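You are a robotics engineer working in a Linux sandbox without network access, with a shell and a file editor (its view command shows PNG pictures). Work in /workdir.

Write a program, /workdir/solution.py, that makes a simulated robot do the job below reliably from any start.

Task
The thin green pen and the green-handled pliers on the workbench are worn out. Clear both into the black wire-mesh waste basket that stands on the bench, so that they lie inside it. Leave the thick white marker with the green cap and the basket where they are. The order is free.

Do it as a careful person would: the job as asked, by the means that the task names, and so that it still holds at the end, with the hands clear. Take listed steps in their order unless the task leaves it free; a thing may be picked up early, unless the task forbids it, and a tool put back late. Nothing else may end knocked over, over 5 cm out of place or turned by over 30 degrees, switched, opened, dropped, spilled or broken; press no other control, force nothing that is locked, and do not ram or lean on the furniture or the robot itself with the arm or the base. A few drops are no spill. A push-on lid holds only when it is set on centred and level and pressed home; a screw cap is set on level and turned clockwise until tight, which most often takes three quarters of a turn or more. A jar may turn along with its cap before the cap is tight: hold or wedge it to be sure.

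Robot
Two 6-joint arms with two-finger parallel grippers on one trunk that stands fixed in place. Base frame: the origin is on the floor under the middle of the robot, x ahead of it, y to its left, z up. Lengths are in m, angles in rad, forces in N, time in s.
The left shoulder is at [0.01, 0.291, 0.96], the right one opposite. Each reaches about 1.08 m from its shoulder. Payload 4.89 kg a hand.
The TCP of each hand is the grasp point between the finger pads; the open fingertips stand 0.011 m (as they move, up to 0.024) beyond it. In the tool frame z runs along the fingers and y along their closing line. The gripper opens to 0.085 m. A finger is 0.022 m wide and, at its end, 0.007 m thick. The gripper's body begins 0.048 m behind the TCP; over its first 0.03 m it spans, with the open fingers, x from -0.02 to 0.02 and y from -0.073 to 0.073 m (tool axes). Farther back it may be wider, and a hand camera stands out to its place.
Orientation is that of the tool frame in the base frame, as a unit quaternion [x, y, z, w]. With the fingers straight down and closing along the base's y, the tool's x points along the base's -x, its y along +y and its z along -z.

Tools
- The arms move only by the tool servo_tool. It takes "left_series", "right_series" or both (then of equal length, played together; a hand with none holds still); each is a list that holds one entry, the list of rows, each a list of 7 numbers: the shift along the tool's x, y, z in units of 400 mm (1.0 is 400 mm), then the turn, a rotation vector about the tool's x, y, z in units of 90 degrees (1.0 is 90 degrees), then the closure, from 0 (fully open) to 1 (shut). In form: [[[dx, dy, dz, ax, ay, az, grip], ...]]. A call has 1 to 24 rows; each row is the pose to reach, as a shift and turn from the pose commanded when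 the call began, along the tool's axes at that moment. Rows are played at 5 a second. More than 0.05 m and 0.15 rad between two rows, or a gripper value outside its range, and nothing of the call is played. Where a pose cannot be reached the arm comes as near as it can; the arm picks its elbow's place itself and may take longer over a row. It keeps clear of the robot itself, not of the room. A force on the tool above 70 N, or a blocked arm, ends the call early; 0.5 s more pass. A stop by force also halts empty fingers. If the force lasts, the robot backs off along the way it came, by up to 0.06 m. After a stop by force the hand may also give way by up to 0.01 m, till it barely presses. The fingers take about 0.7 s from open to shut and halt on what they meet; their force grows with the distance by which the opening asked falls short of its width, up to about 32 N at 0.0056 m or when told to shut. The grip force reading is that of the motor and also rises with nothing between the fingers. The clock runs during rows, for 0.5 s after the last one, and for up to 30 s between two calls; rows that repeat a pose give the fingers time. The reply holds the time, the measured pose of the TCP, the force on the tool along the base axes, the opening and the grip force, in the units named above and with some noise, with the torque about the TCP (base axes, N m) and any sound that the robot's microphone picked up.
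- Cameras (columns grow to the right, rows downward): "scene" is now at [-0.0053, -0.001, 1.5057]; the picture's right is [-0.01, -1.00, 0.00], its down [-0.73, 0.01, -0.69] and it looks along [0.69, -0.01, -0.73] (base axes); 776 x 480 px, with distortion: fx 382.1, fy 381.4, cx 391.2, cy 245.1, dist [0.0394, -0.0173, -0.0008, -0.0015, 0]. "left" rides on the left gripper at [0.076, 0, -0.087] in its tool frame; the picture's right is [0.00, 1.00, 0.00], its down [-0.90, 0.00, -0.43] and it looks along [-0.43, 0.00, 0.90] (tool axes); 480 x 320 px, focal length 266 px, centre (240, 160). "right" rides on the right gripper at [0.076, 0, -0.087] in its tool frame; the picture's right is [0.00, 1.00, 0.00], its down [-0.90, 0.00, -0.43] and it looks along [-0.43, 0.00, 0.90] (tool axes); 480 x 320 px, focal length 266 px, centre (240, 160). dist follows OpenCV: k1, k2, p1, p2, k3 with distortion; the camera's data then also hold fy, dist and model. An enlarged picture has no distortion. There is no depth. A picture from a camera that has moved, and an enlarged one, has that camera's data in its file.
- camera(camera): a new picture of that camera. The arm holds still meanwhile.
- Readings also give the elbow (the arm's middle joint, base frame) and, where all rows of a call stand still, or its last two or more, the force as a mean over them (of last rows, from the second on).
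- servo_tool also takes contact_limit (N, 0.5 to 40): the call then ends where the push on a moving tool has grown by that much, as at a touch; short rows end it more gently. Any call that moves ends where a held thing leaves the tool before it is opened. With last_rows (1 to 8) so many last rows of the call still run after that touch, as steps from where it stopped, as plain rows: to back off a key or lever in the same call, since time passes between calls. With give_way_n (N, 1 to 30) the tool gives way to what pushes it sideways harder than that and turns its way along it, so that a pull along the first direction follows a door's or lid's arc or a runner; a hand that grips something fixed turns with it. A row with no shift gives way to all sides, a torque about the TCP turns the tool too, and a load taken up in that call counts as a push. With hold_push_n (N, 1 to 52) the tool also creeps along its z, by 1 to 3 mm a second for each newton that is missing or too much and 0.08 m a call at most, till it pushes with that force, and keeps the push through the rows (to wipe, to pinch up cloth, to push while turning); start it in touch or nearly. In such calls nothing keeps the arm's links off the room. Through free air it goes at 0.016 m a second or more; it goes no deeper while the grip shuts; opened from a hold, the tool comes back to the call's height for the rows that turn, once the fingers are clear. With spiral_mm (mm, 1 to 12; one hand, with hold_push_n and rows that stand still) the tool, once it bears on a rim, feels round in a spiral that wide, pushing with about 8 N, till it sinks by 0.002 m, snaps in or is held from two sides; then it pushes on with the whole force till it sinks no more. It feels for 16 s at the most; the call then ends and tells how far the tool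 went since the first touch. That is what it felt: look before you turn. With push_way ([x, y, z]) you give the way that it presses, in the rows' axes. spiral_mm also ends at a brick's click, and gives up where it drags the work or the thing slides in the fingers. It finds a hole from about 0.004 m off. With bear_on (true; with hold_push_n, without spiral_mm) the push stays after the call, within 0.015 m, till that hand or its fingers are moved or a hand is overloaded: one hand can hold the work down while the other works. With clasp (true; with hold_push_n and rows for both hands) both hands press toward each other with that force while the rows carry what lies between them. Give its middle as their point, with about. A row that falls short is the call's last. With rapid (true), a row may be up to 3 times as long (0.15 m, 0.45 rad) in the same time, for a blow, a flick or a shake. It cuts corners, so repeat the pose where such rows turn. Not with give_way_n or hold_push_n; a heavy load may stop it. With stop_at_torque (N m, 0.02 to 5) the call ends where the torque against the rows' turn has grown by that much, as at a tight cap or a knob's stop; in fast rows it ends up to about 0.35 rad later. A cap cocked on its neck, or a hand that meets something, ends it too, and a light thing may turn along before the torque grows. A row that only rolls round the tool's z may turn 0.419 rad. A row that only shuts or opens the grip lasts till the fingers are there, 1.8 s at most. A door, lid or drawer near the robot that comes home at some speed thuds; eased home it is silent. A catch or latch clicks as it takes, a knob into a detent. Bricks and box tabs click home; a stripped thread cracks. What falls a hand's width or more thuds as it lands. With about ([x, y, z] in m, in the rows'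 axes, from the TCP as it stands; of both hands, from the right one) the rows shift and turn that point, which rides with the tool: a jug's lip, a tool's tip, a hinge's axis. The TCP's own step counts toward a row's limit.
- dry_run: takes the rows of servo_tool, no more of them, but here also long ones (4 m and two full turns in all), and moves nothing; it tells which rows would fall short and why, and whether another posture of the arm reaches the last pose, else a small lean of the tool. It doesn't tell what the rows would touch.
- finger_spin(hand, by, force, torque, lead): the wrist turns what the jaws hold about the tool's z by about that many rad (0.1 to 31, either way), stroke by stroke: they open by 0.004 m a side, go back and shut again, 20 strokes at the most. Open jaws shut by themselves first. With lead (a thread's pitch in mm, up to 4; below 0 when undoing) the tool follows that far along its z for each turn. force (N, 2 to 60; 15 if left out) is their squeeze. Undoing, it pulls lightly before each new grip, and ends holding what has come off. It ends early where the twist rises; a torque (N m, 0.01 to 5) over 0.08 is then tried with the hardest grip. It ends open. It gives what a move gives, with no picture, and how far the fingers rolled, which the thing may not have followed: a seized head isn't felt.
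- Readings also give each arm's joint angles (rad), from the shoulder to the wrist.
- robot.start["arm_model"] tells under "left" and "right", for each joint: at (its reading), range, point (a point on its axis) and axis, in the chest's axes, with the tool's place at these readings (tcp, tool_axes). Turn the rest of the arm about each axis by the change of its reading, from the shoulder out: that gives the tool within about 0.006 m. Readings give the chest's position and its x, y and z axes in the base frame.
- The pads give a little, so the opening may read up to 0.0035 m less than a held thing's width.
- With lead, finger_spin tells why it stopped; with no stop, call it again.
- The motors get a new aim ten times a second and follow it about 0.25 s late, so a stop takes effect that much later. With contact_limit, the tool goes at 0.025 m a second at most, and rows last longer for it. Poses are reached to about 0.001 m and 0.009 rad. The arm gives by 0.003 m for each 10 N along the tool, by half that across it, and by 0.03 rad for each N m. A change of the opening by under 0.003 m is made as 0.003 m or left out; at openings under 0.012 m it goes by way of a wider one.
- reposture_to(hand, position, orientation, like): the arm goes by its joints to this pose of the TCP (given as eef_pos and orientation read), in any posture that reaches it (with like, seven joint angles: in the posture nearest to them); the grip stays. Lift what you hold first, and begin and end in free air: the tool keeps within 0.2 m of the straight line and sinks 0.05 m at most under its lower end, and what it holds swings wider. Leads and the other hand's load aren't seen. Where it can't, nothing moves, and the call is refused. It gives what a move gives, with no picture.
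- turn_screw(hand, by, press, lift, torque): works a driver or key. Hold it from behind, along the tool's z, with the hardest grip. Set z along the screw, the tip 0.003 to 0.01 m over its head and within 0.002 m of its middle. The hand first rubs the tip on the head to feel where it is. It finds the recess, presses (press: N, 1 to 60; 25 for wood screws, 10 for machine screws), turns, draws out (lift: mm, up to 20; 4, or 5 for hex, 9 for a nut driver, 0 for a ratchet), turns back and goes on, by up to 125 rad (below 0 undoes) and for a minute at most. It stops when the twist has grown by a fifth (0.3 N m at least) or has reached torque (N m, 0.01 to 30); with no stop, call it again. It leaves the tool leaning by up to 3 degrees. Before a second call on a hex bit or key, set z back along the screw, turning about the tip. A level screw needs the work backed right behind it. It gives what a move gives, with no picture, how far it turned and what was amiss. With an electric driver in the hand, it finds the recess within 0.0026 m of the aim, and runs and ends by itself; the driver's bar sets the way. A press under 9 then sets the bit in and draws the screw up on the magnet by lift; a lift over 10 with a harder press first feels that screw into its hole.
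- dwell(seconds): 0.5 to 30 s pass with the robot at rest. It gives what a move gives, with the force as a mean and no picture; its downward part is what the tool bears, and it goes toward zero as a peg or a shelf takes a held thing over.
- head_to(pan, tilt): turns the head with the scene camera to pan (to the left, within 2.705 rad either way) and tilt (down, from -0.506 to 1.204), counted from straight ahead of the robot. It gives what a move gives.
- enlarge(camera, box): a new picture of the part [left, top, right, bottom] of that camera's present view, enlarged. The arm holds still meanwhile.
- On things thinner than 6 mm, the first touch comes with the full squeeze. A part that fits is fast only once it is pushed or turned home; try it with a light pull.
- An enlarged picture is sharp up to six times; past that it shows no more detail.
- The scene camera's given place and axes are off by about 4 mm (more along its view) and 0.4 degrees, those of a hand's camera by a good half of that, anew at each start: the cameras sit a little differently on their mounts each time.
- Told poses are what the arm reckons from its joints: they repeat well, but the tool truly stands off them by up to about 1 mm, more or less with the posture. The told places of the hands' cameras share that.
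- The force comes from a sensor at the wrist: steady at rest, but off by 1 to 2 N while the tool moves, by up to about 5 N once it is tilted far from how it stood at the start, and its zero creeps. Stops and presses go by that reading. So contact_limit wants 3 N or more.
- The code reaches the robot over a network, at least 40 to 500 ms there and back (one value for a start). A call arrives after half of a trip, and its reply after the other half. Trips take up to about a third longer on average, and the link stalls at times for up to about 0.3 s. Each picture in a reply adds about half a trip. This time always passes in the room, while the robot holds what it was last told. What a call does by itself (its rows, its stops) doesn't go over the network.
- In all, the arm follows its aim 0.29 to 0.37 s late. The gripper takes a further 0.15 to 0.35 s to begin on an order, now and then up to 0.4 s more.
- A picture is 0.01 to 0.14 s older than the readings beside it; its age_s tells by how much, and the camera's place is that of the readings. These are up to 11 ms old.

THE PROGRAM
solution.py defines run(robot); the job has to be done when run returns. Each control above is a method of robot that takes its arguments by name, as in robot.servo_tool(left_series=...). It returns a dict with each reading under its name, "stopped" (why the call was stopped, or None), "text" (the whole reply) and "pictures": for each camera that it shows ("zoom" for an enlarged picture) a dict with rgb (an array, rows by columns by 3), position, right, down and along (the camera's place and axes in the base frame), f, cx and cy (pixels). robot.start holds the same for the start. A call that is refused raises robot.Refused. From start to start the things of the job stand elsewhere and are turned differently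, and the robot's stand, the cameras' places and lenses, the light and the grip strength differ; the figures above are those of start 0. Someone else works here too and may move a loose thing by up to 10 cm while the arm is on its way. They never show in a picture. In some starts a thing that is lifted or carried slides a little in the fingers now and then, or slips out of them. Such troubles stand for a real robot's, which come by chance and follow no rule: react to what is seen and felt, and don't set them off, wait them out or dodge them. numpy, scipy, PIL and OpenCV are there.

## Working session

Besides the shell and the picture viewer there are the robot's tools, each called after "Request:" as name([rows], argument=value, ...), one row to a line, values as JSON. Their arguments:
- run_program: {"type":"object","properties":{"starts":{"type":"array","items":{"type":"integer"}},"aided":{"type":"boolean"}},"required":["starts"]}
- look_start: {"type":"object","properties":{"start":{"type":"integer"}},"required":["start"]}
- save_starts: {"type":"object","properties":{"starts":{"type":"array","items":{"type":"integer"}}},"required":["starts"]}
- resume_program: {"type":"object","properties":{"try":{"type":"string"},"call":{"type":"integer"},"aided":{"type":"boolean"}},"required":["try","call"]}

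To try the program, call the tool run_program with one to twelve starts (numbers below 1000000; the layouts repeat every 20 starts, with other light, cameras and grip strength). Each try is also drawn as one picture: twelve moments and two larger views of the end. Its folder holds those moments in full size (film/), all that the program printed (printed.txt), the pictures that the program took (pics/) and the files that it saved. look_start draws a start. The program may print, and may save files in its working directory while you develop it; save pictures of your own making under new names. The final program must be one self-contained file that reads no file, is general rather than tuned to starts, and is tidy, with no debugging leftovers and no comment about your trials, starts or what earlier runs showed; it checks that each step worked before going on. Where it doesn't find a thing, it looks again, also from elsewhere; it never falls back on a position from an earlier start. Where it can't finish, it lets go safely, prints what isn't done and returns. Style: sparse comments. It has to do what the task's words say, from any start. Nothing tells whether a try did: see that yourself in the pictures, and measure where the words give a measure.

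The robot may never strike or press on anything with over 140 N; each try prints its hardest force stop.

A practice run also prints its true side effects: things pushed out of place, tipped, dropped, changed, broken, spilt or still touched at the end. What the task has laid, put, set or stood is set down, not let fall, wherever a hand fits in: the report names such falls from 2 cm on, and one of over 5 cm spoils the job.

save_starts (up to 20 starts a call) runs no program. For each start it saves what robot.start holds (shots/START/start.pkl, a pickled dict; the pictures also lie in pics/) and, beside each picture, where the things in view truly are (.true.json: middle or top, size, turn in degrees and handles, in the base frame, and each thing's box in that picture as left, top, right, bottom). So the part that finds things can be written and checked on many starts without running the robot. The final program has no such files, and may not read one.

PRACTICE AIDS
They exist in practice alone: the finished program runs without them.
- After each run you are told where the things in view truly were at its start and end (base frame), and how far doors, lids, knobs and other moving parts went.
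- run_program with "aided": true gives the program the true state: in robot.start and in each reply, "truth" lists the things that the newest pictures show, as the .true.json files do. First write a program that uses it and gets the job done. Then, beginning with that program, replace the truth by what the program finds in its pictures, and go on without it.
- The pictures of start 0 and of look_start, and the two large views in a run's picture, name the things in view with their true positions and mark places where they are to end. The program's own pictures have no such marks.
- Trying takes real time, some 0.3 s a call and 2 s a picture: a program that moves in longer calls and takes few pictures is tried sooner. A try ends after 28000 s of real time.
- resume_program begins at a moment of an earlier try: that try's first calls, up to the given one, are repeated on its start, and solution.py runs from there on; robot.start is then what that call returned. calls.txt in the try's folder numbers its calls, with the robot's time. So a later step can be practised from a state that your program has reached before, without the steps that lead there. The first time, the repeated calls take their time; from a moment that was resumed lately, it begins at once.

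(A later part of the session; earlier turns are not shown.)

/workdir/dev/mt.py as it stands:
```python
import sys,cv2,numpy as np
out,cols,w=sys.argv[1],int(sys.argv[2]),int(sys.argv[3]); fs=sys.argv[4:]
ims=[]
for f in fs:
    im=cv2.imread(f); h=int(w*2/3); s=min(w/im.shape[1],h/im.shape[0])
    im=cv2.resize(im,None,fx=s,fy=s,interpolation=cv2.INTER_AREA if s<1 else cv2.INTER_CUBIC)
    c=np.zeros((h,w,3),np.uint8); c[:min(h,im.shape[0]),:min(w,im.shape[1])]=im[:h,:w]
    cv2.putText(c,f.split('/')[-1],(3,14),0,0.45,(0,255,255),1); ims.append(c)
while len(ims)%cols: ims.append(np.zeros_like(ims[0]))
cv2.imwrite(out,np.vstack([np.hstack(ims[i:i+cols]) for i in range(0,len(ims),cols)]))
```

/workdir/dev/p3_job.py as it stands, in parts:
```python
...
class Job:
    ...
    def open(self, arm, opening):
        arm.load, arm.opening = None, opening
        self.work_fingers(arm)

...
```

Request:
run_program(starts=[1,2,3,4,5,6], aided=true)

```text
start 1: the program ran to its end; ended at 394 s after 307 calls; force stops 0; side effects: none; picture: runs/006_start1/film.png
truly, at the start (base frame, m): pen middle [0.753, -0.176, 0.785], turned 98.0 degrees; waste paper basket middle [0.77, 0.05, 0.925], turned -90.0 degrees; pliers middle [0.77, 0.424, 0.788], turned -19.0 degrees
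truly, at the end (base frame, m): pen middle [0.763, 0.021, 0.789], turned 2.0 degrees; waste paper basket middle [0.77, 0.05, 0.925], turned -90.0 degrees; pliers middle [0.759, 0.051, 0.792], turned 0.0 degrees
truly, parts that move: test button slides from 0 (shut) to 2 (open) mm: -0 at the start, -0 to -0 on the way, -0 at the end; flash button slides from 0 (shut) to 2 (open) mm: -0 at the start, -0 to -0 on the way, -0 at the end; tester lid turns from 0 (shut) to 95 (open) degrees: -0 at the start, -0 to -0 on the way, -0 at the end; tester pressure plate slides from 0 (shut) to 12 (open) mm: -0 at the start, -0 to -0 on the way, -0 at the end; voltage dial turns from 0 (shut) to 270 (open) degrees: 0 at the start, 0 to 0 on the way, 0 at the end; sprung holder jaw slides from 0 (shut) to 10 (open) mm: -0.2 at the start, -0.2 to -0.2 on the way, -0.2 at the end; small carton flap turns from 0 (shut) to 88 (open) degrees: 0 at the start, 0 to 0 on the way, 0 at the end; brass wool slides from 0 (shut) to 8 (open) mm: -0 at the start, -0 to -0 on the way, -0 at the end
'waste ', [0.77, 0.05, 0.925], -90.0, 0), ('pliers', [0.759, 0.051, 0.792], 0.0, 1)]
DBG search pen (array([0.7885, 0.0245]), np.float64(0.0), np.float32(0.72202843))
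DBG truth right 360.4 [('pen', [0.763, 0.021, 0.789], 2.0, 18), ('waste ', [0.77, 0.05, 0.925], -90.0, 0), ('pliers', [0.759, 0.051, 0.792], 0.0, 1)]
DBG over (array([0.7695, 0.0535]), 0.0, np.float32(0.6222503))
DBG truth right 360.4 [('pen', [0.763, 0.021, 0.789], 2.0, 18), ('waste ', [0.77, 0.05, 0.925], -90.0, 0), ('pliers', [0.759, 0.051, 0.792], 0.0, 1)]
DBG inside pen (array([0.76030455, 0.07424308]), np.float64(1.8648621771937623), np.float32(0.25162363))
DBG truth scene 366.6 [('pen', [0.763, 0.021, 0.789], 2.0, 18), ('waste ', [0.77, 0.05, 0.925], -90.0, 0), ('pliers', [0.759, 0.051, 0.792], 0.0, 1)]
DBG watch (array([0.788 , 0.0525]), 0.0, np.float32(0.70007527))
DBG truth scene 366.6 [('pen', [0.763, 0.021, 0.789], 2.0, 18), ('waste ', [0.77, 0.05, 0.925], -90.0, 0), ('pliers', [0.759, 0.051, 0.792], 0.0, 1)]
DBG search pen (array([0.7881, 0.0245]), np.float64(0.0), np.float32(0.72475857))
DBG truth right 374.2 [('pen', [0.763, 0.021, 0.789], 2.0, 18), ('waste ', [0.77, 0.05, 0.925], -90.0, 0), ('pliers', [0.759, 0.051, 0.792], 0.0, 1)]
DBG over (array([0.7695, 0.0535]), 0.0, np.float32(0.5884881))
DBG truth right 374.2 [('pen', [0.763, 0.021, 0.789], 2.0, 18), ('waste ', [0.77, 0.05, 0.925], -90.0, 0), ('pliers', [0.759, 0.051, 0.792], 0.0, 1)]
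DBG inside pen (array([0.75987657, 0.07453333]), np.float64(1.8675957145940458), np.float32(0.26710016))
DBG truth scene 380.3 [('pen', [0.763, 0.021, 0.789], 2.0, 18), ('waste ', [0.77, 0.05, 0.925], -90.0, 0), ('pliers', [0.759, 0.051, 0.792], 0.0, 1)]
DBG watch (array([0.788 , 0.0525]), 0.0, np.float32(0.6970413))
DBG truth scene 380.3 [('pen', [0.763, 0.021, 0.789], 2.0, 18), ('waste ', [0.77, 0.05, 0.925], -90.0, 0), ('pliers', [0.759, 0.051, 0.792], 0.0, 1)]
DBG search pen (array([0.7885, 0.0245]), np.float64(0.0), np.float32(0.72344637))
DBG truth right 387.9 [('pen', [0.763, 0.021, 0.789], 2.0, 18), ('waste ', [0.77, 0.05, 0.925], -90.0, 0), ('pliers', [0.759, 0.051, 0.792], 0.0, 1)]
DBG over (array([0.7695, 0.053 ]), 0.0, np.float32(0.60592777))
DBG truth right 387.9 [('pen', [0.763, 0.021, 0.789], 2.0, 18), ('waste ', [0.77, 0.05, 0.925], -90.0, 0), ('pliers', [0.759, 0.051, 0.792], 0.0, 1)]
DBG inside pen (array([0.76217657, 0.07593333]), np.float64(1.8025957145940463), np.float32(0.2814266))
pliers: in the basket
pen: NOT DONE

start 2: the program ran to its end; ended at 158 s after 106 calls; force stops 0; side effects: none; picture: runs/006_start2/film.png
truly, at the start (base frame, m): pen middle [0.649, -0.201, 0.785], turned -36.0 degrees; waste paper basket middle [0.72, 0.05, 0.925], turned -90.0 degrees; pliers middle [0.652, 0.416, 0.788], turned -108.0 degrees
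truly, at the end (base frame, m): pen middle [0.702, 0.018, 0.789], turned 0.0 degrees; waste paper basket middle [0.72, 0.05, 0.925], turned -90.0 degrees; pliers middle [0.708, 0.046, 0.792], turned -1.0 degrees
truly, parts that move: test button slides from 0 (shut) to 2 (open) mm: -0 at the start, -0 to -0 on the way, -0 at the end; flash button slides from 0 (shut) to 2 (open) mm: -0 at the start, -0 to -0 on the way, -0 at the end; tester lid turns from 0 (shut) to 95 (open) degrees: -0 at the start, -0 to -0 on the way, -0 at the end; tester pressure plate slides from 0 (shut) to 12 (open) mm: -0 at the start, -0 to -0 on the way, -0 at the end; tester power switch turns from 0 (shut) to 50 (open) degrees: -0 at the start, -0 to -0 on the way, -0 at the end; sprung holder jaw slides from 0 (shut) to 10 (open) mm: -0.2 at the start, -0.2 to -0.2 on the way, -0.2 at the end; small carton flap turns from 0 (shut) to 88 (open) degrees: 0 at the start, 0 to 0 on the way, 0 at the end; top drawer unit drawer slides from 0 (shut) to 328 (open) mm: 0 at the start, 0 to 0 on the way, 0 at the end
rray([0.70285, 0.05535]), np.float64(-0.009999999999999787), np.float32(0.84509706))
DBG truth left 97.0 [('pen', [0.649, -0.201, 0.785], -36.0, 0), ('waste ', [0.72, 0.05, 0.925], -90.0, 0), ('pliers', [0.708, 0.046, 0.792], -1.0, 1)]
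DBG over (array([0.722, 0.048]), 0.0, np.float32(0.8196058))
DBG truth left 97.0 [('pen', [0.649, -0.201, 0.785], -36.0, 0), ('waste ', [0.72, 0.05, 0.925], -90.0, 0), ('pliers', [0.708, 0.046, 0.792], -1.0, 1)]
DBG inside pliers (array([0.70765, 0.05115]), np.float64(-0.02499999999999991), np.float32(0.72417235))
DBG truth scene 103.5 [('pen', [0.649, -0.201, 0.785], -36.0, 0), ('waste ', [0.72, 0.05, 0.925], -90.0, 0), ('pliers', [0.708, 0.046, 0.792], -1.0, 1)]
DBG watch (array([0.705 , 0.0495]), 0.0, np.float32(0.38896334))
DBG truth scene 103.5 [('pen', [0.649, -0.201, 0.785], -36.0, 0), ('waste ', [0.72, 0.05, 0.925], -90.0, 0), ('pliers', [0.708, 0.046, 0.792], -1.0, 1)]
DBG search pen (array([ 0.641436  , -0.19656272]), np.float64(-0.6381317007977323), np.float32(0.7937498))
DBG plan 0.0683 [ 0.643 -0.198  0.805 -0.638  0.     0.   ]
DBG truth scene 111.5 [('pen', [0.649, -0.201, 0.785], -36.0, 0), ('waste ', [0.72, 0.05, 0.925], -90.0, 0), ('pliers', [0.708, 0.046, 0.792], -1.0, 1)]
DBG watch (array([0.7015, 0.0495]), 0.0, np.float32(0.405777))
DBG truth right 111.5 [('pen', [0.649, -0.201, 0.785], -36.0, 0), ('waste ', [0.72, 0.05, 0.925], -90.0, 0), ('pliers', [0.708, 0.046, 0.792], -1.0, 1)]
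DBG hover (array([ 0.65316692, -0.20216819]), np.float64(-0.630865238198016), np.float32(0.64428496))
DBG touch -0.0002 118.0
DBG grip 0.01 [-0.0001 -0.0001  0.0001  0.0044  0.0045 -0.0057] [1.4, 0.3, -0.8]
DBG truth scene 124.4 [('pen', [0.65, -0.201, 0.84], -36.0, 1), ('waste ', [0.72, 0.05, 0.925], -90.0, 0), ('pliers', [0.708, 0.046, 0.792], -1.0, 1)]
DBG watch (array([0.7005, 0.0485]), 0.0, np.float32(0.39863974))
DBG truth right 134.3 [('pen', [0.719, 0.049, 1.144], -1.0, 11), ('waste ', [0.72, 0.05, 0.925], -90.0, 0), ('pliers', [0.708, 0.046, 0.792], -1.0, 1)]
DBG over (array([0.725 , 0.0495]), 0.0, np.float32(0.4578187))
DBG release [0.715 0.02  0.872 0.    0.3   0.   ] [0.833 0.853 0.853 0.872 0.872]
DBG low None 0.0095 144.0
DBG truth right 151.3 [('pen', [0.702, 0.018, 0.789], 0.0, 0), ('waste ', [0.72, 0.05, 0.925], -90.0, 0), ('pliers', [0.708, 0.046, 0.792], -1.0, 1)]
DBG inside pen (array([0.68594183, 0.07590708]), np.float64(3.0070597283903604), np.float32(0.4698106))
pliers: in the basket
pen: in the basket

start 3: the program ran to its end; ended at 144 s after 94 calls; force stops 0; side effects: none; picture: runs/006_start3/film.png
truly, at the start (base frame, m): pen middle [0.618, -0.416, 0.785], turned 91.0 degrees; waste paper basket middle [0.72, -0.05, 0.925], turned -90.0 degrees; pliers middle [0.642, 0.447, 0.788], turned 69.0 degrees
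truly, at the end (base frame, m): pen middle [0.618, -0.416, 0.785], turned 91.0 degrees; waste paper basket middle [0.74, -0.054, 0.925], turned -83.0 degrees; pliers middle [0.754, -0.058, 0.792], turned -16.0 degrees
truly, parts that move: tester lid turns from 0 (shut) to 95 (open) degrees: -0 at the start, -0 to -0 on the way, -0 at the end; test button slides from 0 (shut) to 2 (open) mm: -0 at the start, -0 to -0 on the way, -0 at the end; tester pressure plate slides from 0 (shut) to 12 (open) mm: -0 at the start, -0 to -0 on the way, -0 at the end; flash button slides from 0 (shut) to 2 (open) mm: -0 at the start, -0 to -0 on the way, -0 at the end; brass wool slides from 0 (shut) to 8 (open) mm: -0 at the start, -0 to -0 on the way, -0 at the end; enrol button slides from 0 (shut) to 2 (open) mm: -0 at the start, -0 to -0 on the way, -0 at the end; sprung holder jaw slides from 0 (shut) to 10 (open) mm: -0.2 at the start, -0.2 to -0.2 on the way, -0.2 at the end; small carton flap turns from 0 (shut) to 88 (open) degrees: 0 at the start, 0 to 0 on the way, 0 at the end
))
DBG truth right 77.9 [('pen', [0.618, -0.416, 0.785], 91.0, 0), ('waste ', [0.72, -0.05, 0.925], -90.0, 0), ('pliers', [0.662, 0.371, 0.788], 43.0, 1)]
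DBG sweep pliers (array([ 0.95735, -0.21195]), np.float64(-1.5657963267948967), np.float32(0.2620924))
DBG truth right 82.0 [('pen', [0.618, -0.416, 0.785], 91.0, 0), ('waste ', [0.72, -0.05, 0.925], -90.0, 0), ('pliers', [0.662, 0.371, 0.788], 43.0, 1)]
DBG sweep pliers (array([ 0.96879857, -0.20858607]), np.float64(-0.23953292519943226), np.float32(0.2872029))
Cannot find the pliers.
DBG truth scene 86.8 [('pen', [0.618, -0.416, 0.785], 91.0, 0), ('waste ', [0.72, -0.05, 0.925], -90.0, 0), ('pliers', [0.662, 0.371, 0.788], 43.0, 1)]
DBG watch (array([ 0.711 , -0.0425]), 0.0, np.float32(0.5962461))
DBG truth scene 86.8 [('pen', [0.618, -0.416, 0.785], 91.0, 0), ('waste ', [0.72, -0.05, 0.925], -90.0, 0), ('pliers', [0.662, 0.371, 0.788], 43.0, 1)]
DBG search pen (array([0.56755692, 0.39330455]), np.float64(-2.8475268031909273), np.float32(0.78470874))
DBG plan 0.268 [ 0.566  0.393  0.805  0.294  0.    -0.   ]
DBG truth scene 94.9 [('pen', [0.618, -0.416, 0.785], 91.0, 0), ('waste ', [0.72, -0.05, 0.925], -90.0, 0), ('pliers', [0.662, 0.371, 0.788], 43.0, 1)]
DBG watch (array([ 0.711, -0.043]), 0.0, np.float32(0.5797084))
DBG truth left 94.9 [('pen', [0.618, -0.416, 0.785], 91.0, 0), ('waste ', [0.72, -0.05, 0.925], -90.0, 0), ('pliers', [0.662, 0.371, 0.788], 43.0, 1)]
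DBG hover (array([0.57412358, 0.39438112]), np.float64(-2.834793265790644), np.float32(0.75865173))
DBG touch -0.001 101.8
DBG grip 0.0136 [ 0.0001  0.     -0.0002  0.0044  0.0023 -0.0017] [-0.5, -0.9, 0.2]
DBG truth scene 108.6 [('pen', [0.618, -0.416, 0.785], 91.0, 0), ('waste ', [0.72, -0.05, 0.925], -90.0, 0), ('pliers', [0.661, 0.372, 0.843], 42.0, 1)]
DBG watch (array([ 0.711, -0.043]), 0.0, np.float32(0.5774725))
DBG truth left 119.1 [('pen', [0.618, -0.416, 0.785], 91.0, 0), ('waste ', [0.72, -0.05, 0.925], -90.0, 0), ('pliers', [0.783, -0.072, 1.159], -1.0, 9)]
DBG over (array([ 0.72  , -0.0485]), 0.0, np.float32(0.74511373))
DBG release [ 0.71  -0.018  0.872  0.     0.3    0.   ] [0.872 0.852 0.852 0.833 0.833]
DBG low None 0.0136 129.2
DBG truth left 136.8 [('pen', [0.618, -0.416, 0.785], 91.0, 0), ('waste ', [0.74, -0.054, 0.925], -83.0, 0), ('pliers', [0.754, -0.058, 0.792], -16.0, 1)]
DBG inside pen (array([ 0.68436667, -0.04977657]), np.float64(2.929793265790644), np.float32(0.60653543))
pliers: NOT DONE
pen: in the basket

start 4: the program ran to its end; ended at 113 s after 81 calls; force stops 0; side effects: none; picture: runs/006_start4/film.png
truly, at the start (base frame, m): pen middle [0.684, -0.254, 0.785], turned 50.0 degrees; waste paper basket middle [0.72, 0.0, 0.925], turned -90.0 degrees; pliers middle [0.749, 0.192, 0.788], turned 180.0 degrees
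truly, at the end (base frame, m): pen middle [0.7, -0.033, 0.788], turned 1.0 degrees; waste paper basket middle [0.72, 0.0, 0.925], turned -90.0 degrees; pliers middle [0.722, 0.027, 0.792], turned -178.0 degrees
truly, parts that move: flash button slides from 0 (shut) to 2 (open) mm: -0 at the start, -0 to -0 on the way, -0 at the end; test button slides from 0 (shut) to 2 (open) mm: -0 at the start, -0 to -0 on the way, -0 at the end; tester lid turns from 0 (shut) to 95 (open) degrees: -0 at the start, -0 to -0 on the way, -0 at the end; tester power switch turns from 0 (shut) to 50 (open) degrees: -0 at the start, -0 to -0 on the way, -0 at the end; voltage dial turns from 0 (shut) to 270 (open) degrees: 0 at the start, 0 to 0 on the way, 0 at the end; tester pressure plate slides from 0 (shut) to 12 (open) mm: -0 at the start, -0 to -0 on the way, -0 at the end; small carton flap turns from 0 (shut) to 88 (open) degrees: 0 at the start, 0 to 0 on the way, 0 at the end; sprung holder jaw slides from 0 (shut) to 10 (open) mm: -0.2 at the start, -0.2 to -0.2 on the way, -0.2 at the end
, -0.254, 0.785], 50.0, 0), ('waste ', [0.72, 0.0, 0.925], -90.0, 0), ('pliers', [0.71, 0.006, 1.14], -174.0, 22)]
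DBG over (array([0.7245, 0.001 ]), 0.0, np.float32(0.5301583))
DBG release [0.735 0.021 0.884 0.    0.1   0.   ] [0.849 0.864 0.864 0.88  0.88 ]
DBG low None 0.0541 54.2
DBG truth left 60.8 [('pen', [0.684, -0.254, 0.785], 50.0, 0), ('waste ', [0.72, 0.0, 0.925], -90.0, 0), ('pliers', [0.722, 0.027, 0.792], -178.0, 1)]
DBG inside pliers (array([0.73025, 0.02035]), np.float64(-3.1165926535897928), np.float32(0.775915))
DBG truth scene 65.8 [('pen', [0.684, -0.254, 0.785], 50.0, 0), ('waste ', [0.72, 0.0, 0.925], -90.0, 0), ('pliers', [0.722, 0.027, 0.792], -178.0, 1)]
DBG watch (array([ 7.135e-01, -5.000e-04]), 0.0, np.float32(0.61112803))
DBG truth scene 65.8 [('pen', [0.684, -0.254, 0.785], 50.0, 0), ('waste ', [0.72, 0.0, 0.925], -90.0, 0), ('pliers', [0.722, 0.027, 0.792], -178.0, 1)]
DBG search pen (array([ 0.6814099, -0.2505901]), np.float64(0.8603981633974485), np.float32(0.8076864))
DBG plan 0.0727 [ 0.683 -0.249  0.805  0.86   0.     0.   ]
DBG truth scene 72.6 [('pen', [0.684, -0.254, 0.785], 50.0, 0), ('waste ', [0.72, 0.0, 0.925], -90.0, 0), ('pliers', [0.722, 0.027, 0.792], -178.0, 1)]
DBG watch (array([ 0.71  , -0.0015]), 0.0, np.float32(0.5573626))
DBG truth right 72.6 [('pen', [0.684, -0.254, 0.785], 50.0, 0), ('waste ', [0.72, 0.0, 0.925], -90.0, 0), ('pliers', [0.722, 0.027, 0.792], -178.0, 1)]
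DBG hover (array([ 0.68437262, -0.2501541 ]), np.float64(0.8676646259971648), np.float32(0.881248))
DBG touch -0.0004 77.7
DBG grip 0.0099 [-0.001  -0.0001 -0.0002  0.0015  0.0054  0.0025] [0.0, -0.4, -0.3]
DBG truth scene 83.3 [('pen', [0.683, -0.253, 0.841], 50.0, 4), ('waste ', [0.72, 0.0, 0.925], -90.0, 0), ('pliers', [0.722, 0.027, 0.792], -178.0, 1)]
DBG watch (array([ 0.71  , -0.0025]), 0.0, np.float32(0.56041443))
DBG truth right 92.6 [('pen', [0.722, 0.001, 1.144], 0.0, 6), ('waste ', [0.72, 0.0, 0.925], -90.0, 0), ('pliers', [0.722, 0.027, 0.792], -178.0, 1)]
DBG over (array([0.7215, 0.002 ]), 0.0, np.float32(0.7023767))
DBG release [ 0.712 -0.028  0.872  0.     0.3    0.   ] [0.834 0.853 0.853 0.873 0.873]
DBG low None 0.0099 101.4
DBG truth right 108.2 [('pen', [0.7, -0.033, 0.788], 1.0, 54), ('waste ', [0.72, 0.0, 0.925], -90.0, 0), ('pliers', [0.722, 0.027, 0.792], -178.0, 1)]
DBG inside pen (array([ 0.70231438, -0.030539  ]), np.float64(0.02226646259971643), np.float32(0.6712751))
pliers: in the basket
pen: in the basket

start 5: the program ran to its end; ended at 207 s after 116 calls; force stops 0; side effects: none; picture: runs/006_start5/film.png
truly, at the start (base frame, m): pen middle [0.593, -0.304, 0.785], turned 105.0 degrees; waste paper basket middle [0.67, -0.05, 0.925], turned -90.0 degrees; pliers middle [0.582, 0.362, 0.788], turned -66.0 degrees
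truly, at the end (base frame, m): pen middle [0.652, -0.099, 0.789], turned -178.0 degrees; waste paper basket middle [0.67, -0.05, 0.925], turned -90.0 degrees; pliers middle [0.674, -0.036, 0.792], turned -1.0 degrees; marker pen middle [0.66, -0.48, 0.789], turned -10.0 degrees
truly, parts that move: test button slides from 0 (shut) to 2 (open) mm: -0 at the start, -0 to -0 on the way, -0 at the end; tester lid turns from 0 (shut) to 95 (open) degrees: -0 at the start, -0 to -0 on the way, -0 at the end; flash button slides from 0 (shut) to 2 (open) mm: -0 at the start, -0 to -0 on the way, -0 at the end; tester power switch turns from 0 (shut) to 50 (open) degrees: -0 at the start, -0 to -0 on the way, -0 at the end; voltage dial turns from 0 (shut) to 270 (open) degrees: 0 at the start, 0 to 0 on the way, 0 at the end; tester pressure plate slides from 0 (shut) to 12 (open) mm: -0 at the start, -0 to -0 on the way, -0 at the end; small carton flap turns from 0 (shut) to 88 (open) degrees: 0 at the start, 0 to 0 on the way, 0 at the end; sprung holder jaw slides from 0 (shut) to 10 (open) mm: -0.2 at the start, -0.2 to -0.2 on the way, -0.2 at the end
('pen', [0.593, -0.304, 0.785], 105.0, 0), ('waste ', [0.67, -0.05, 0.925], -90.0, 0), ('pliers', [0.674, -0.036, 0.792], -1.0, 1)]
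DBG sweep pen (array([1.130439  , 0.23851438]), np.float64(1.613062789394613), np.float32(0.26776817))
DBG truth left 134.4 [('pen', [0.593, -0.304, 0.785], 105.0, 0), ('waste ', [0.67, -0.05, 0.925], -90.0, 0), ('pliers', [0.674, -0.036, 0.792], -1.0, 1)]
DBG sweep pen (array([ 0.89235   , -0.18661443]), np.float64(2.1143951023931953), np.float32(0.35770473))
DBG truth left 139.0 [('pen', [0.593, -0.304, 0.785], 105.0, 0), ('waste ', [0.67, -0.05, 0.925], -90.0, 0), ('pliers', [0.674, -0.036, 0.792], -1.0, 1)]
DBG sweep pen (array([ 0.892 , -0.1792]), np.float64(1.595796326794897), np.float32(0.36363107))
DBG truth right 147.2 [('pen', [0.593, -0.304, 0.785], 105.0, 0), ('waste ', [0.67, -0.05, 0.925], -90.0, 0), ('pliers', [0.674, -0.036, 0.792], -1.0, 1)]
DBG sweep pen (array([ 0.58809292, -0.30134183]), np.float64(1.8203292519943295), np.float32(0.863282))
DBG plan 0.0526 [ 0.588 -0.299  0.805 -1.321 -0.     0.   ]
DBG truth scene 153.4 [('pen', [0.593, -0.304, 0.785], 105.0, 0), ('waste ', [0.67, -0.05, 0.925], -90.0, 0), ('pliers', [0.674, -0.036, 0.792], -1.0, 1)]
DBG watch (array([ 0.6775, -0.051 ]), 0.0, np.float32(0.6786449))
DBG truth right 153.4 [('pen', [0.593, -0.304, 0.785], 105.0, 0), ('waste ', [0.67, -0.05, 0.925], -90.0, 0), ('pliers', [0.674, -0.036, 0.792], -1.0, 1)]
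DBG hover (array([ 0.59066949, -0.30190849]), np.float64(1.8275957145940467), np.float32(0.6330748))
DBG touch -0.0004 161.4
DBG grip 0.01 [ 0.0006 -0.0007 -0.0003  0.0042  0.0084  0.0011] [0.3, 0.5, -0.3]
DBG truth scene 168.6 [('pen', [0.593, -0.304, 0.84], 105.0, 1), ('waste ', [0.67, -0.05, 0.925], -90.0, 0), ('pliers', [0.674, -0.036, 0.792], -1.0, 1)]
DBG watch (array([ 0.6775, -0.051 ]), 0.0, np.float32(0.6614081))
DBG truth right 181.0 [('pen', [0.674, -0.047, 1.145], -180.0, 2), ('waste ', [0.67, -0.05, 0.925], -90.0, 0), ('pliers', [0.674, -0.036, 0.792], -1.0, 1)]
DBG over (array([ 0.6675, -0.05  ]), 0.0, np.float32(0.7099105))
DBG release [ 0.658 -0.08   0.872  0.     0.3    0.   ] [0.871 0.852 0.852 0.832 0.832]
DBG low None 0.0096 192.0
DBG truth right 199.7 [('pen', [0.652, -0.099, 0.789], -178.0, 179), ('waste ', [0.67, -0.05, 0.925], -90.0, 0), ('pliers', [0.674, -0.036, 0.792], -1.0, 1)]
DBG inside pen (array([ 0.6487, -0.0973]), np.float64(-3.1115926535897938), np.float32(0.7982806))
pliers: in the basket
pen: in the basket

start 6: the program ran to its end; ended at 104 s after 75 calls; force stops 0; side effects: none; picture: runs/006_start6/film.png
truly, at the start (base frame, m): pen middle [0.589, -0.205, 0.785], turned 43.0 degrees; waste paper basket middle [0.67, 0.0, 0.925], turned -90.0 degrees; pliers middle [0.661, 0.298, 0.788], turned 52.0 degrees
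truly, at the end (base frame, m): pen middle [0.66, -0.056, 0.79], turned -16.0 degrees; waste paper basket middle [0.67, 0.0, 0.925], turned -90.0 degrees; pliers middle [0.659, -0.012, 0.792], turned 2.0 degrees; marker pen middle [0.66, -0.43, 0.789], turned -10.0 degrees
truly, parts that move: flash button slides from 0 (shut) to 2 (open) mm: -0 at the start, -0 to -0 on the way, -0 at the end; test button slides from 0 (shut) to 2 (open) mm: -0 at the start, -0 to -0 on the way, -0 at the end; tester lid turns from 0 (shut) to 95 (open) degrees: -0 at the start, -0 to -0 on the way, -0 at the end; tester pressure plate slides from 0 (shut) to 12 (open) mm: -0 at the start, -0 to -0 on the way, -0 at the end; tester power switch turns from 0 (shut) to 50 (open) degrees: -0 at the start, -0 to -0 on the way, -0 at the end; voltage dial turns from 0 (shut) to 270 (open) degrees: 0 at the start, 0 to 0 on the way, 0 at the end; sprung holder jaw slides from 0 (shut) to 10 (open) mm: -0.2 at the start, -0.2 to -0.2 on the way, -0.2 at the end; small carton flap turns from 0 (shut) to 88 (open) degrees: 0 at the start, 0 to 0 on the way, 0 at the end
.672 0.011 0.876 0.    0.25  0.1  ] [0.843 0.861 0.864 0.88  0.883]
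DBG low stopped in row 9 (left hand): the held thing left the tool; the commanded pose is now the measured one 0.0365 44.4
DBG truth left 51.4 [('pen', [0.589, -0.205, 0.785], 43.0, 0), ('waste ', [0.67, 0.0, 0.925], -90.0, 0), ('pliers', [0.659, -0.012, 0.792], 2.0, 1)]
DBG inside pliers (array([ 0.65631977, -0.00331336]), np.float64(0.04226646259971645), np.float32(0.77214634))
DBG truth scene 56.2 [('pen', [0.589, -0.205, 0.785], 43.0, 0), ('waste ', [0.67, 0.0, 0.925], -90.0, 0), ('pliers', [0.659, -0.012, 0.792], 2.0, 1)]
DBG watch (array([0.675, 0.003]), 0.0, np.float32(0.80283225))
DBG truth scene 56.2 [('pen', [0.589, -0.205, 0.785], 43.0, 0), ('waste ', [0.67, 0.0, 0.925], -90.0, 0), ('pliers', [0.659, -0.012, 0.792], 2.0, 1)]
DBG search pen (array([ 0.596136  , -0.20363728]), np.float64(0.7381317007977319), np.float32(0.8107958))
DBG plan 0.0351 [ 0.598 -0.202  0.805  0.738  0.     0.   ]
DBG truth scene 62.3 [('pen', [0.589, -0.205, 0.785], 43.0, 0), ('waste ', [0.67, 0.0, 0.925], -90.0, 0), ('pliers', [0.659, -0.012, 0.792], 2.0, 1)]
DBG watch (array([0.675 , 0.0025]), 0.0, np.float32(0.7429502))
DBG truth right 62.3 [('pen', [0.589, -0.205, 0.785], 43.0, 0), ('waste ', [0.67, 0.0, 0.925], -90.0, 0), ('pliers', [0.659, -0.012, 0.792], 2.0, 1)]
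DBG hover (array([ 0.5885459 , -0.20292738]), np.float64(0.7403981633974484), np.float32(0.8890192))
DBG touch -0.0009 67.6
DBG grip 0.01 [-0.      0.0002 -0.0005  0.0024 -0.0066  0.006 ] [0.0, 0.0, -0.3]
DBG truth scene 73.7 [('pen', [0.588, -0.205, 0.84], 42.0, 1), ('waste ', [0.67, 0.0, 0.925], -90.0, 0), ('pliers', [0.659, -0.012, 0.792], 2.0, 1)]
DBG watch (array([0.675 , 0.0025]), 0.0, np.float32(0.7231572))
DBG truth right 82.7 [('pen', [0.667, -0.001, 1.145], 0.0, 1), ('waste ', [0.67, 0.0, 0.925], -90.0, 0), ('pliers', [0.659, -0.012, 0.792], 2.0, 1)]
DBG over (array([6.68500000e-01, 1.00310385e-15]), 0.0, np.float32(0.66474414))
DBG release [ 0.659 -0.03   0.872  0.     0.3    0.   ] [0.834 0.854 0.854 0.873 0.873]
DBG low stopped in row 14 (right hand): the held thing left the tool; the commanded pose is now the measured one 0.0 91.7
DBG truth right 98.6 [('pen', [0.66, -0.056, 0.79], -16.0, 72), ('waste ', [0.67, 0.0, 0.925], -90.0, 0), ('pliers', [0.659, -0.012, 0.792], 2.0, 1)]
DBG inside pen (array([ 0.66053333, -0.05642343]), np.float64(-0.2967993877991493), np.float32(0.44224638))
pliers: in the basket
pen: in the basket
```

```bash
cd /workdir; cat > dev/short.py <<'E'
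import sys,re
for f in sys.argv[1:]:
    print('==',f); last=None
    for l in open(f):
        l=re.sub(r'np\.float\d+|array|[()\[\]\',]|DBG ','',l.rstrip()); l=re.sub(r'(\d\.\d{3})\d+',r'\1',l); l=re.sub(' +',' ',l)
        if l.startswith('truth'):
            k=l.split(' ',3)
            if len(k)<4 or k[3]==last: continue
            last=k[3]
        if l.startswith(('watch','sweep','plan','touch')): continue
        print(l[:150])
E
for i in 1 2 3; do python3 dev/short.py runs/006_start$i/printed.txt | head -24; done; python3 dev/short.py runs/006_start4/printed.txt | head -12;  python3 dev/short.py runs/006_start5/printed.txt | head -22; grep -h note runs/006*/printed.txt | cut -c1-150
```

```text
== runs/006_start1/printed.txt
truth scene 8.2 pen 0.753 -0.176 0.785 98.0 0 waste 0.77 0.05 0.925 -90.0 0 pliers 0.77 0.424 0.788 -19.0 1
basket 0.788 0.052 0.0 0.684
search pliers 0.779 0.437 -0.391 0.517
hover 0.767 0.432 -0.334 0.734
grip 0.050 -0.000 -0.000 0.000 0.002 0.004 0.001 0.0 -0.2 -0.3
Trouble with the pliers: stopped in row 5 left hand: the held thing left the tool; the commanded pose is now the measured one
at 32.0 0.771 0.431 0.854 -0.332 -0. -0. 
search pliers 0.778 0.436 -0.386 0.521
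hover 0.767 0.432 -0.329 0.738
grip 0.050 -0.000 0.000 0. -0.000 -0.005 0.001 -0.3 -0.3 0.1
Trouble with the pliers: stopped in row 6 left hand: the held thing left the tool; the commanded pose is now the measured one
at 69.1 0.771 0.431 0.858 -0.33 -0.006 0.001
truth scene 85.8 pen 0.753 -0.176 0.785 98.0 0 waste 0.77 0.05 0.925 -90.0 0 pliers 0.759 0.426 0.788 -19.0 1
search pliers 0.767 0.438 -0.404 0.514
hover 0.757 0.433 -0.344 0.745
grip 0.049 0.000 0.000 -0.000 0.004 0.001 -0.002 0.0 -0.5 2.1
Trouble with the pliers: stopped in row 6 left hand: the held thing left the tool; the commanded pose is now the measured one
at 106.2 0.761 0.432 0.856 -0.34 -0.006 -0.001
truth scene 123.0 pen 0.753 -0.176 0.785 98.0 0 waste 0.77 0.05 0.925 -90.0 0 pliers 0.758 0.425 0.788 -17.0 1
search pliers 0.766 0.437 -0.366 0.546
hover 0.755 0.433 -0.311 0.753
grip 0.049 0.000 0.000 -0.000 -0.005 -0. -0. 0.2 -0.7 -0.4
truth scene 143.0 pen 0.753 -0.176 0.785 98.0 0 waste 0.77 0.05 0.925 -90.0 0 pliers 0.758 0.424 0.843 -17.0 1
== runs/006_start2/printed.txt
truth scene 8.2 pen 0.649 -0.201 0.785 -36.0 0 waste 0.72 0.05 0.925 -90.0 0 pliers 0.652 0.416 0.788 -108.0 1
basket 0.703 0.05 0.0 0.385
search pliers 0.649 0.413 -1.874 0.811
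hover 0.660 0.418 -1.887 0.715
grip 0.0 0.001 -0.000 0.002 -0.001 -0.011 -0.001 2.7 -0.7 4.4
Trouble with the pliers: no hold on the pliers
at 30.2 6.610e-01 4.140e-01 8.170e-01 1.253e+00 -1.200e-02 -1.000e-03
truth scene 40.3 pen 0.649 -0.201 0.785 -36.0 0 waste 0.72 0.05 0.925 -90.0 0 pliers 0.652 0.365 0.788 -74.0 1
search pliers 0.645 0.367 -1.318 0.589
hover 0.657 0.369 -1.303 0.609
grip 0.05 -0. -0.000 0. 0.004 -0.002 0.006 -0.9 -0.2 -0.3
truth scene 61.7 pen 0.649 -0.201 0.785 -36.0 0 waste 0.72 0.05 0.925 -90.0 0 pliers 0.651 0.366 0.842 -74.0 1
truth left 73.0 pen 0.649 -0.201 0.785 -36.0 0 waste 0.72 0.05 0.925 -90.0 0 pliers 0.704 0.043 1.15 0.0 1
over 0.721 0.048 0.0 0.575
release 0.722 0.059 0.876 0. 0.25 0.1 0.844 0.861 0.865 0.881 0.884
Trouble with the pliers: stopped in row 13 left hand: the held thing left the tool; the commanded pose is now the measured one
at 78.5 0.722 0.058 0.924 -0.002 0.21 0.082
truth scene 89.0 pen 0.649 -0.201 0.785 -36.0 0 waste 0.72 0.05 0.925 -90.0 0 pliers 0.708 0.046 0.792 -1.0 1
search pliers 0.702 0.055 -0.009 0.845
over 0.722 0.048 0.0 0.819
inside pliers 0.707 0.051 -0.024 0.724
search pen 0.641 -0.196 -0.638 0.793
hover 0.653 -0.202 -0.630 0.644
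== runs/006_start3/printed.txt
truth scene 8.1 pen 0.618 -0.416 0.785 91.0 0 waste 0.72 -0.05 0.925 -90.0 0 pliers 0.642 0.447 0.788 69.0 1
basket 0.711 -0.042 0.0 0.600
search pliers 0.624 0.446 1.204 0.866
hover 0.633 0.450 1.209 0.745
grip 0.0 -0.000 0.000 0.001 0.001 0.002 -0.000 -2.1 -0.6 5.9
Trouble with the pliers: no hold on the pliers
at 32.2 6.340e-01 4.550e-01 8.040e-01 1.211e+00 3.000e-03 -1.000e-03
truth scene 42.5 pen 0.618 -0.416 0.785 91.0 0 waste 0.72 -0.05 0.925 -90.0 0 pliers 0.662 0.371 0.788 43.0 1
search pliers 0.630 0.392 0.334 0.381
Cannot find the pliers.
search pen 0.567 0.393 -2.847 0.784
hover 0.574 0.394 -2.834 0.758
grip 0.013 0.000 0. -0.000 0.004 0.002 -0.001 -0.5 -0.9 0.2
truth scene 108.6 pen 0.618 -0.416 0.785 91.0 0 waste 0.72 -0.05 0.925 -90.0 0 pliers 0.661 0.372 0.843 42.0 1
truth left 119.1 pen 0.618 -0.416 0.785 91.0 0 waste 0.72 -0.05 0.925 -90.0 0 pliers 0.783 -0.072 1.159 -1.0 9
over 0.72 -0.048 0.0 0.745
release 0.71 -0.018 0.872 0. 0.3 0. 0.872 0.852 0.852 0.833 0.833
low None 0.013 129.2
truth left 136.8 pen 0.618 -0.416 0.785 91.0 0 waste 0.74 -0.054 0.925 -83.0 0 pliers 0.754 -0.058 0.792 -16.0 1
inside pen 0.684 -0.049 2.929 0.606
pliers: NOT DONE
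pen: in the basket
== runs/006_start4/printed.txt
truth scene 7.8 pen 0.684 -0.254 0.785 50.0 0 waste 0.72 0.0 0.925 -90.0 0 pliers 0.749 0.192 0.788 180.0 1
basket 7.135e-01 -5.000e-04 0.0 0.612
search pliers 0.749 0.180 3.136 0.870
over 0.725 0.001 0.0 0.747
hover 0.757 0.184 3.131 0.858
hover 0.754 0.185 3.129 0.876
grip 0.054 -0.000 0.000 0.000 -0.001 -0.002 0.003 0.1 -0.4 2.2
truth scene 37.5 pen 0.684 -0.254 0.785 50.0 0 waste 0.72 0.0 0.925 -90.0 0 pliers 0.764 0.198 0.84 -177.0 1
truth left 45.6 pen 0.684 -0.254 0.785 50.0 0 waste 0.72 0.0 0.925 -90.0 0 pliers 0.71 0.006 1.14 -174.0 22
over 0.724 0.001 0.0 0.530
release 0.735 0.021 0.884 0. 0.1 0. 0.849 0.864 0.864 0.88 0.88 
== runs/006_start5/printed.txt
truth scene 8.8 pen 0.593 -0.304 0.785 105.0 0 waste 0.67 -0.05 0.925 -90.0 0 pliers 0.582 0.362 0.788 -66.0 1
basket 0.677 -0.051 0.0 0.738
search pliers 0.590 0.369 -1.124 0.706
hover 0.588 0.366 -1.151 0.827
grip 0.049 -0.000 -0.000 -0.000 -0.000 -0.003 -0.002 -0.6 -0.2 -1.0
truth scene 38.9 pen 0.593 -0.304 0.785 105.0 0 waste 0.67 -0.05 0.925 -90.0 0 pliers 0.582 0.362 0.843 -66.0 1
Trouble with the pliers: stopped in row 10 left hand: the held thing left the tool; the commanded pose is now the measured one
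at 47.2 0.678 0.199 1.146 0.004 -0. -0. 
truth scene 54.5 pen 0.593 -0.304 0.785 105.0 0 waste 0.67 -0.05 0.925 -90.0 0 pliers 0.673 0.196 0.788 15.0 1
search pliers 0.669 0.202 0.276 0.714
hover 0.666 0.203 0.271 0.718
grip 0.050 -0.000 -0.000 0.000 -0.005 -0.006 0.003 -0.6 0.5 -1.2
truth scene 80.3 pen 0.593 -0.304 0.785 105.0 0 waste 0.67 -0.05 0.925 -90.0 0 pliers 0.673 0.197 0.842 15.0 1
truth left 90.3 pen 0.593 -0.304 0.785 105.0 0 waste 0.67 -0.05 0.925 -90.0 0 pliers 0.68 -0.059 1.15 -1.0 3
over 0.67 -0.049 0.0 0.496
release 0.68 -0.029 0.878 0. 0.2 0. 0.849 0.865 0.865 0.88 0.88 
low None 0.050 101.1
truth left 109.1 pen 0.593 -0.304 0.785 105.0 0 waste 0.67 -0.05 0.925 -90.0 0 pliers 0.674 -0.036 0.792 -1.0 1
inside pliers 0.671 -0.027 -0.009 0.789
search pen 0.598 -0.310 1.822 0.511
hover 0.590 -0.301 1.827 0.633
```

```bash
cd /workdir; python3 dev/short.py runs/006_start1/printed.txt | sed -n '24,50p'; python3 dev/short.py runs/006_start6/printed.txt | head -12; for i in 1 2 3 5; do ls runs/006_start$i/pics | grep png | head -48 | tr '\n' ' ' | sed 's/.png//g'; echo; done
```

```text
truth scene 143.0 pen 0.753 -0.176 0.785 98.0 0 waste 0.77 0.05 0.925 -90.0 0 pliers 0.758 0.424 0.843 -17.0 1
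Trouble with the pliers: stopped in row 4 left hand: the held thing left the tool; the commanded pose is now the measured one
at 145.0 0.78 0.339 0.856 -0.088 -0. -0.004
truth scene 161.0 pen 0.753 -0.176 0.785 98.0 0 waste 0.77 0.05 0.925 -90.0 0 pliers 0.749 0.413 0.788 -19.0 1
search pliers 0.758 0.426 -0.391 0.536
hover 0.747 0.421 -0.339 0.754
grip 0.049 -0.000 -0.000 -0.000 0.003 -0.008 -0.000 0.4 -0.9 0.0
Trouble with the pliers: stopped in row 5 left hand: the held thing left the tool; the commanded pose is now the measured one
at 181.3 0.751 0.419 0.855 -0.336 -0.002 -0.002
truth scene 198.0 pen 0.753 -0.176 0.785 98.0 0 waste 0.77 0.05 0.925 -90.0 0 pliers 0.749 0.415 0.788 -20.0 1
search pliers 0.758 0.427 -0.419 0.517
hover 0.747 0.423 -0.359 0.753
grip 0.049 0.000 0. -0.000 -0.000 0.001 -0.002 0.2 -1.1 0.0
truth scene 218.1 pen 0.753 -0.176 0.785 98.0 0 waste 0.77 0.05 0.925 -90.0 0 pliers 0.75 0.414 0.843 -20.0 1
truth left 226.9 pen 0.753 -0.176 0.785 98.0 0 waste 0.77 0.05 0.925 -90.0 0 pliers 0.791 0.043 1.152 0.0 12
over 0.769 0.050 0.0 0.502
release 0.769 0.061 0.876 0. 0.25 0.1 0.844 0.862 0.865 0.881 0.884
low None 0.049 235.6
truth left 242.3 pen 0.753 -0.176 0.785 98.0 0 waste 0.77 0.05 0.925 -90.0 0 pliers 0.759 0.051 0.792 0.0 1
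inside pliers 0.760 0.060 0.009 0.480
search pen 0.762 -0.175 1.710 0.571
hover 0.747 -0.174 1.713 0.851
grip 0.01 0.000 -0.000 0. -0.005 0.004 -0.001 -0.3 -1.1 -0.1
Trouble with the pen: stopped in row 6 right hand: the held thing left the tool; the commanded pose is now the measured one
at 266.2 7.470e-01 -1.730e-01 8.610e-01 1.708e+00 4.000e-03 -1.000e-03
truth scene 274.0 pen 0.749 -0.175 0.785 99.0 18 waste 0.77 0.05 0.925 -90.0 0 pliers 0.759 0.051 0.792 0.0 1
search pen 0.757 -0.173 1.715 0.551
== runs/006_start6/printed.txt
truth scene 6.8 pen 0.589 -0.205 0.785 43.0 0 waste 0.67 0.0 0.925 -90.0 0 pliers 0.661 0.298 0.788 52.0 1
basket 0.675 0.002 0.0 0.806
search pliers 0.654 0.305 0.919 0.866
hover 0.650 0.299 0.924 0.785
grip 0.05 0.000 -0.000 0.000 -0.002 -0.003 -0.001 -0.3 0.7 2.6
truth scene 27.7 pen 0.589 -0.205 0.785 43.0 0 waste 0.67 0.0 0.925 -90.0 0 pliers 0.659 0.298 0.842 52.0 1
truth left 37.2 pen 0.589 -0.205 0.785 43.0 0 waste 0.67 0.0 0.925 -90.0 0 pliers 0.672 -0.005 1.148 -1.0 4
over 6.715e-01 5.000e-04 0.0 0.581
release 0.672 0.011 0.876 0. 0.25 0.1 0.843 0.861 0.864 0.88 0.883
low stopped in row 9 left hand: the held thing left the tool; the commanded pose is now the measured one 0.036 44.4
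truth left 51.4 pen 0.589 -0.205 0.785 43.0 0 waste 0.67 0.0 0.925 -90.0 0 pliers 0.659 -0.012 0.792 2.0 1
000_left 000_right 000_scene 005_scene 006_scene 007_scene 008_scene 009_scene 010_scene 011_zoom 012_zoom 013_zoom 015_left 016_left 019_scene 020_scene 021_left 022_left 039_scene 040_scene 041_scene 042_scene 043_zoom 044_zoom 045_zoom 047_left 048_left 051_scene 052_scene 053_left 054_left 071_scene 072_scene 073_scene 074_scene 075_zoom 076_zoom 077_zoom 079_left 080_left 083_scene 084_scene 085_left 086_left 103_scene 104_scene 105_scene 106_scene 
000_left 000_right 000_scene 005_scene 006_scene 007_scene 008_scene 009_scene 010_scene 011_zoom 012_zoom 013_zoom 016_scene 017_scene 018_left 019_left 032_scene 033_scene 034_scene 035_scene 036_zoom 037_zoom 038_zoom 041_scene 042_scene 043_left 044_left 053_scene 054_scene 059_left 060_left 070_scene 071_scene 072_scene 073_scene 074_zoom 075_zoom 076_zoom 079_left 080_left 081_left 082_left 083_zoom 086_scene 087_scene 088_scene 089_scene 090_zoom 
000_left 000_right 000_scene 005_scene 006_scene 007_scene 008_scene 009_scene 010_scene 011_zoom 012_zoom 013_zoom 016_scene 017_scene 018_left 019_left 032_scene 033_scene 034_scene 035_scene 036_zoom 037_zoom 038_zoom 040_left 041_left 044_left 045_left 048_left 049_left 051_left 052_left 056_right 057_right 060_right 061_right 063_right 064_right 067_right 068_right 071_scene 072_scene 073_scene 074_scene 075_zoom 076_zoom 077_zoom 080_scene 081_scene 
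000_left 000_right 000_scene 005_scene 006_scene 007_scene 008_scene 009_scene 010_scene 011_zoom 012_zoom 013_zoom 016_scene 017_scene 018_left 019_left 028_scene 029_scene 037_scene 038_scene 039_scene 040_scene 041_zoom 042_zoom 043_zoom 046_scene 047_scene 048_left 049_left 058_scene 059_scene 064_left 065_left 075_left 076_left 077_zoom 080_scene 081_scene 082_scene 083_scene 084_zoom 085_zoom 086_zoom 088_left 090_left 092_left 093_left 096_left 
```

```bash
cd /workdir; R=runs/006_start; python3 dev/mt.py dev/b.png 3 600 ${R}1/pics/013_zoom.png ${R}2/pics/005_scene.png ${R}2/pics/044_left.png ${R}2/pics/060_left.png ${R}3/pics/038_zoom.png ${R}3/pics/041_left.png ${R}5/pics/065_left.png ${R}5/pics/084_zoom.png $(ls ${R}1/pics/*zoom.png | tail -1) $(ls ${R}2/pics/*zoom.png | tail -1) $(ls ${R}6/pics/*zoom.png | tail -1) $(ls ${R}4/pics/*_left.png | sed -n 9p)
```

```text
(no output)
```

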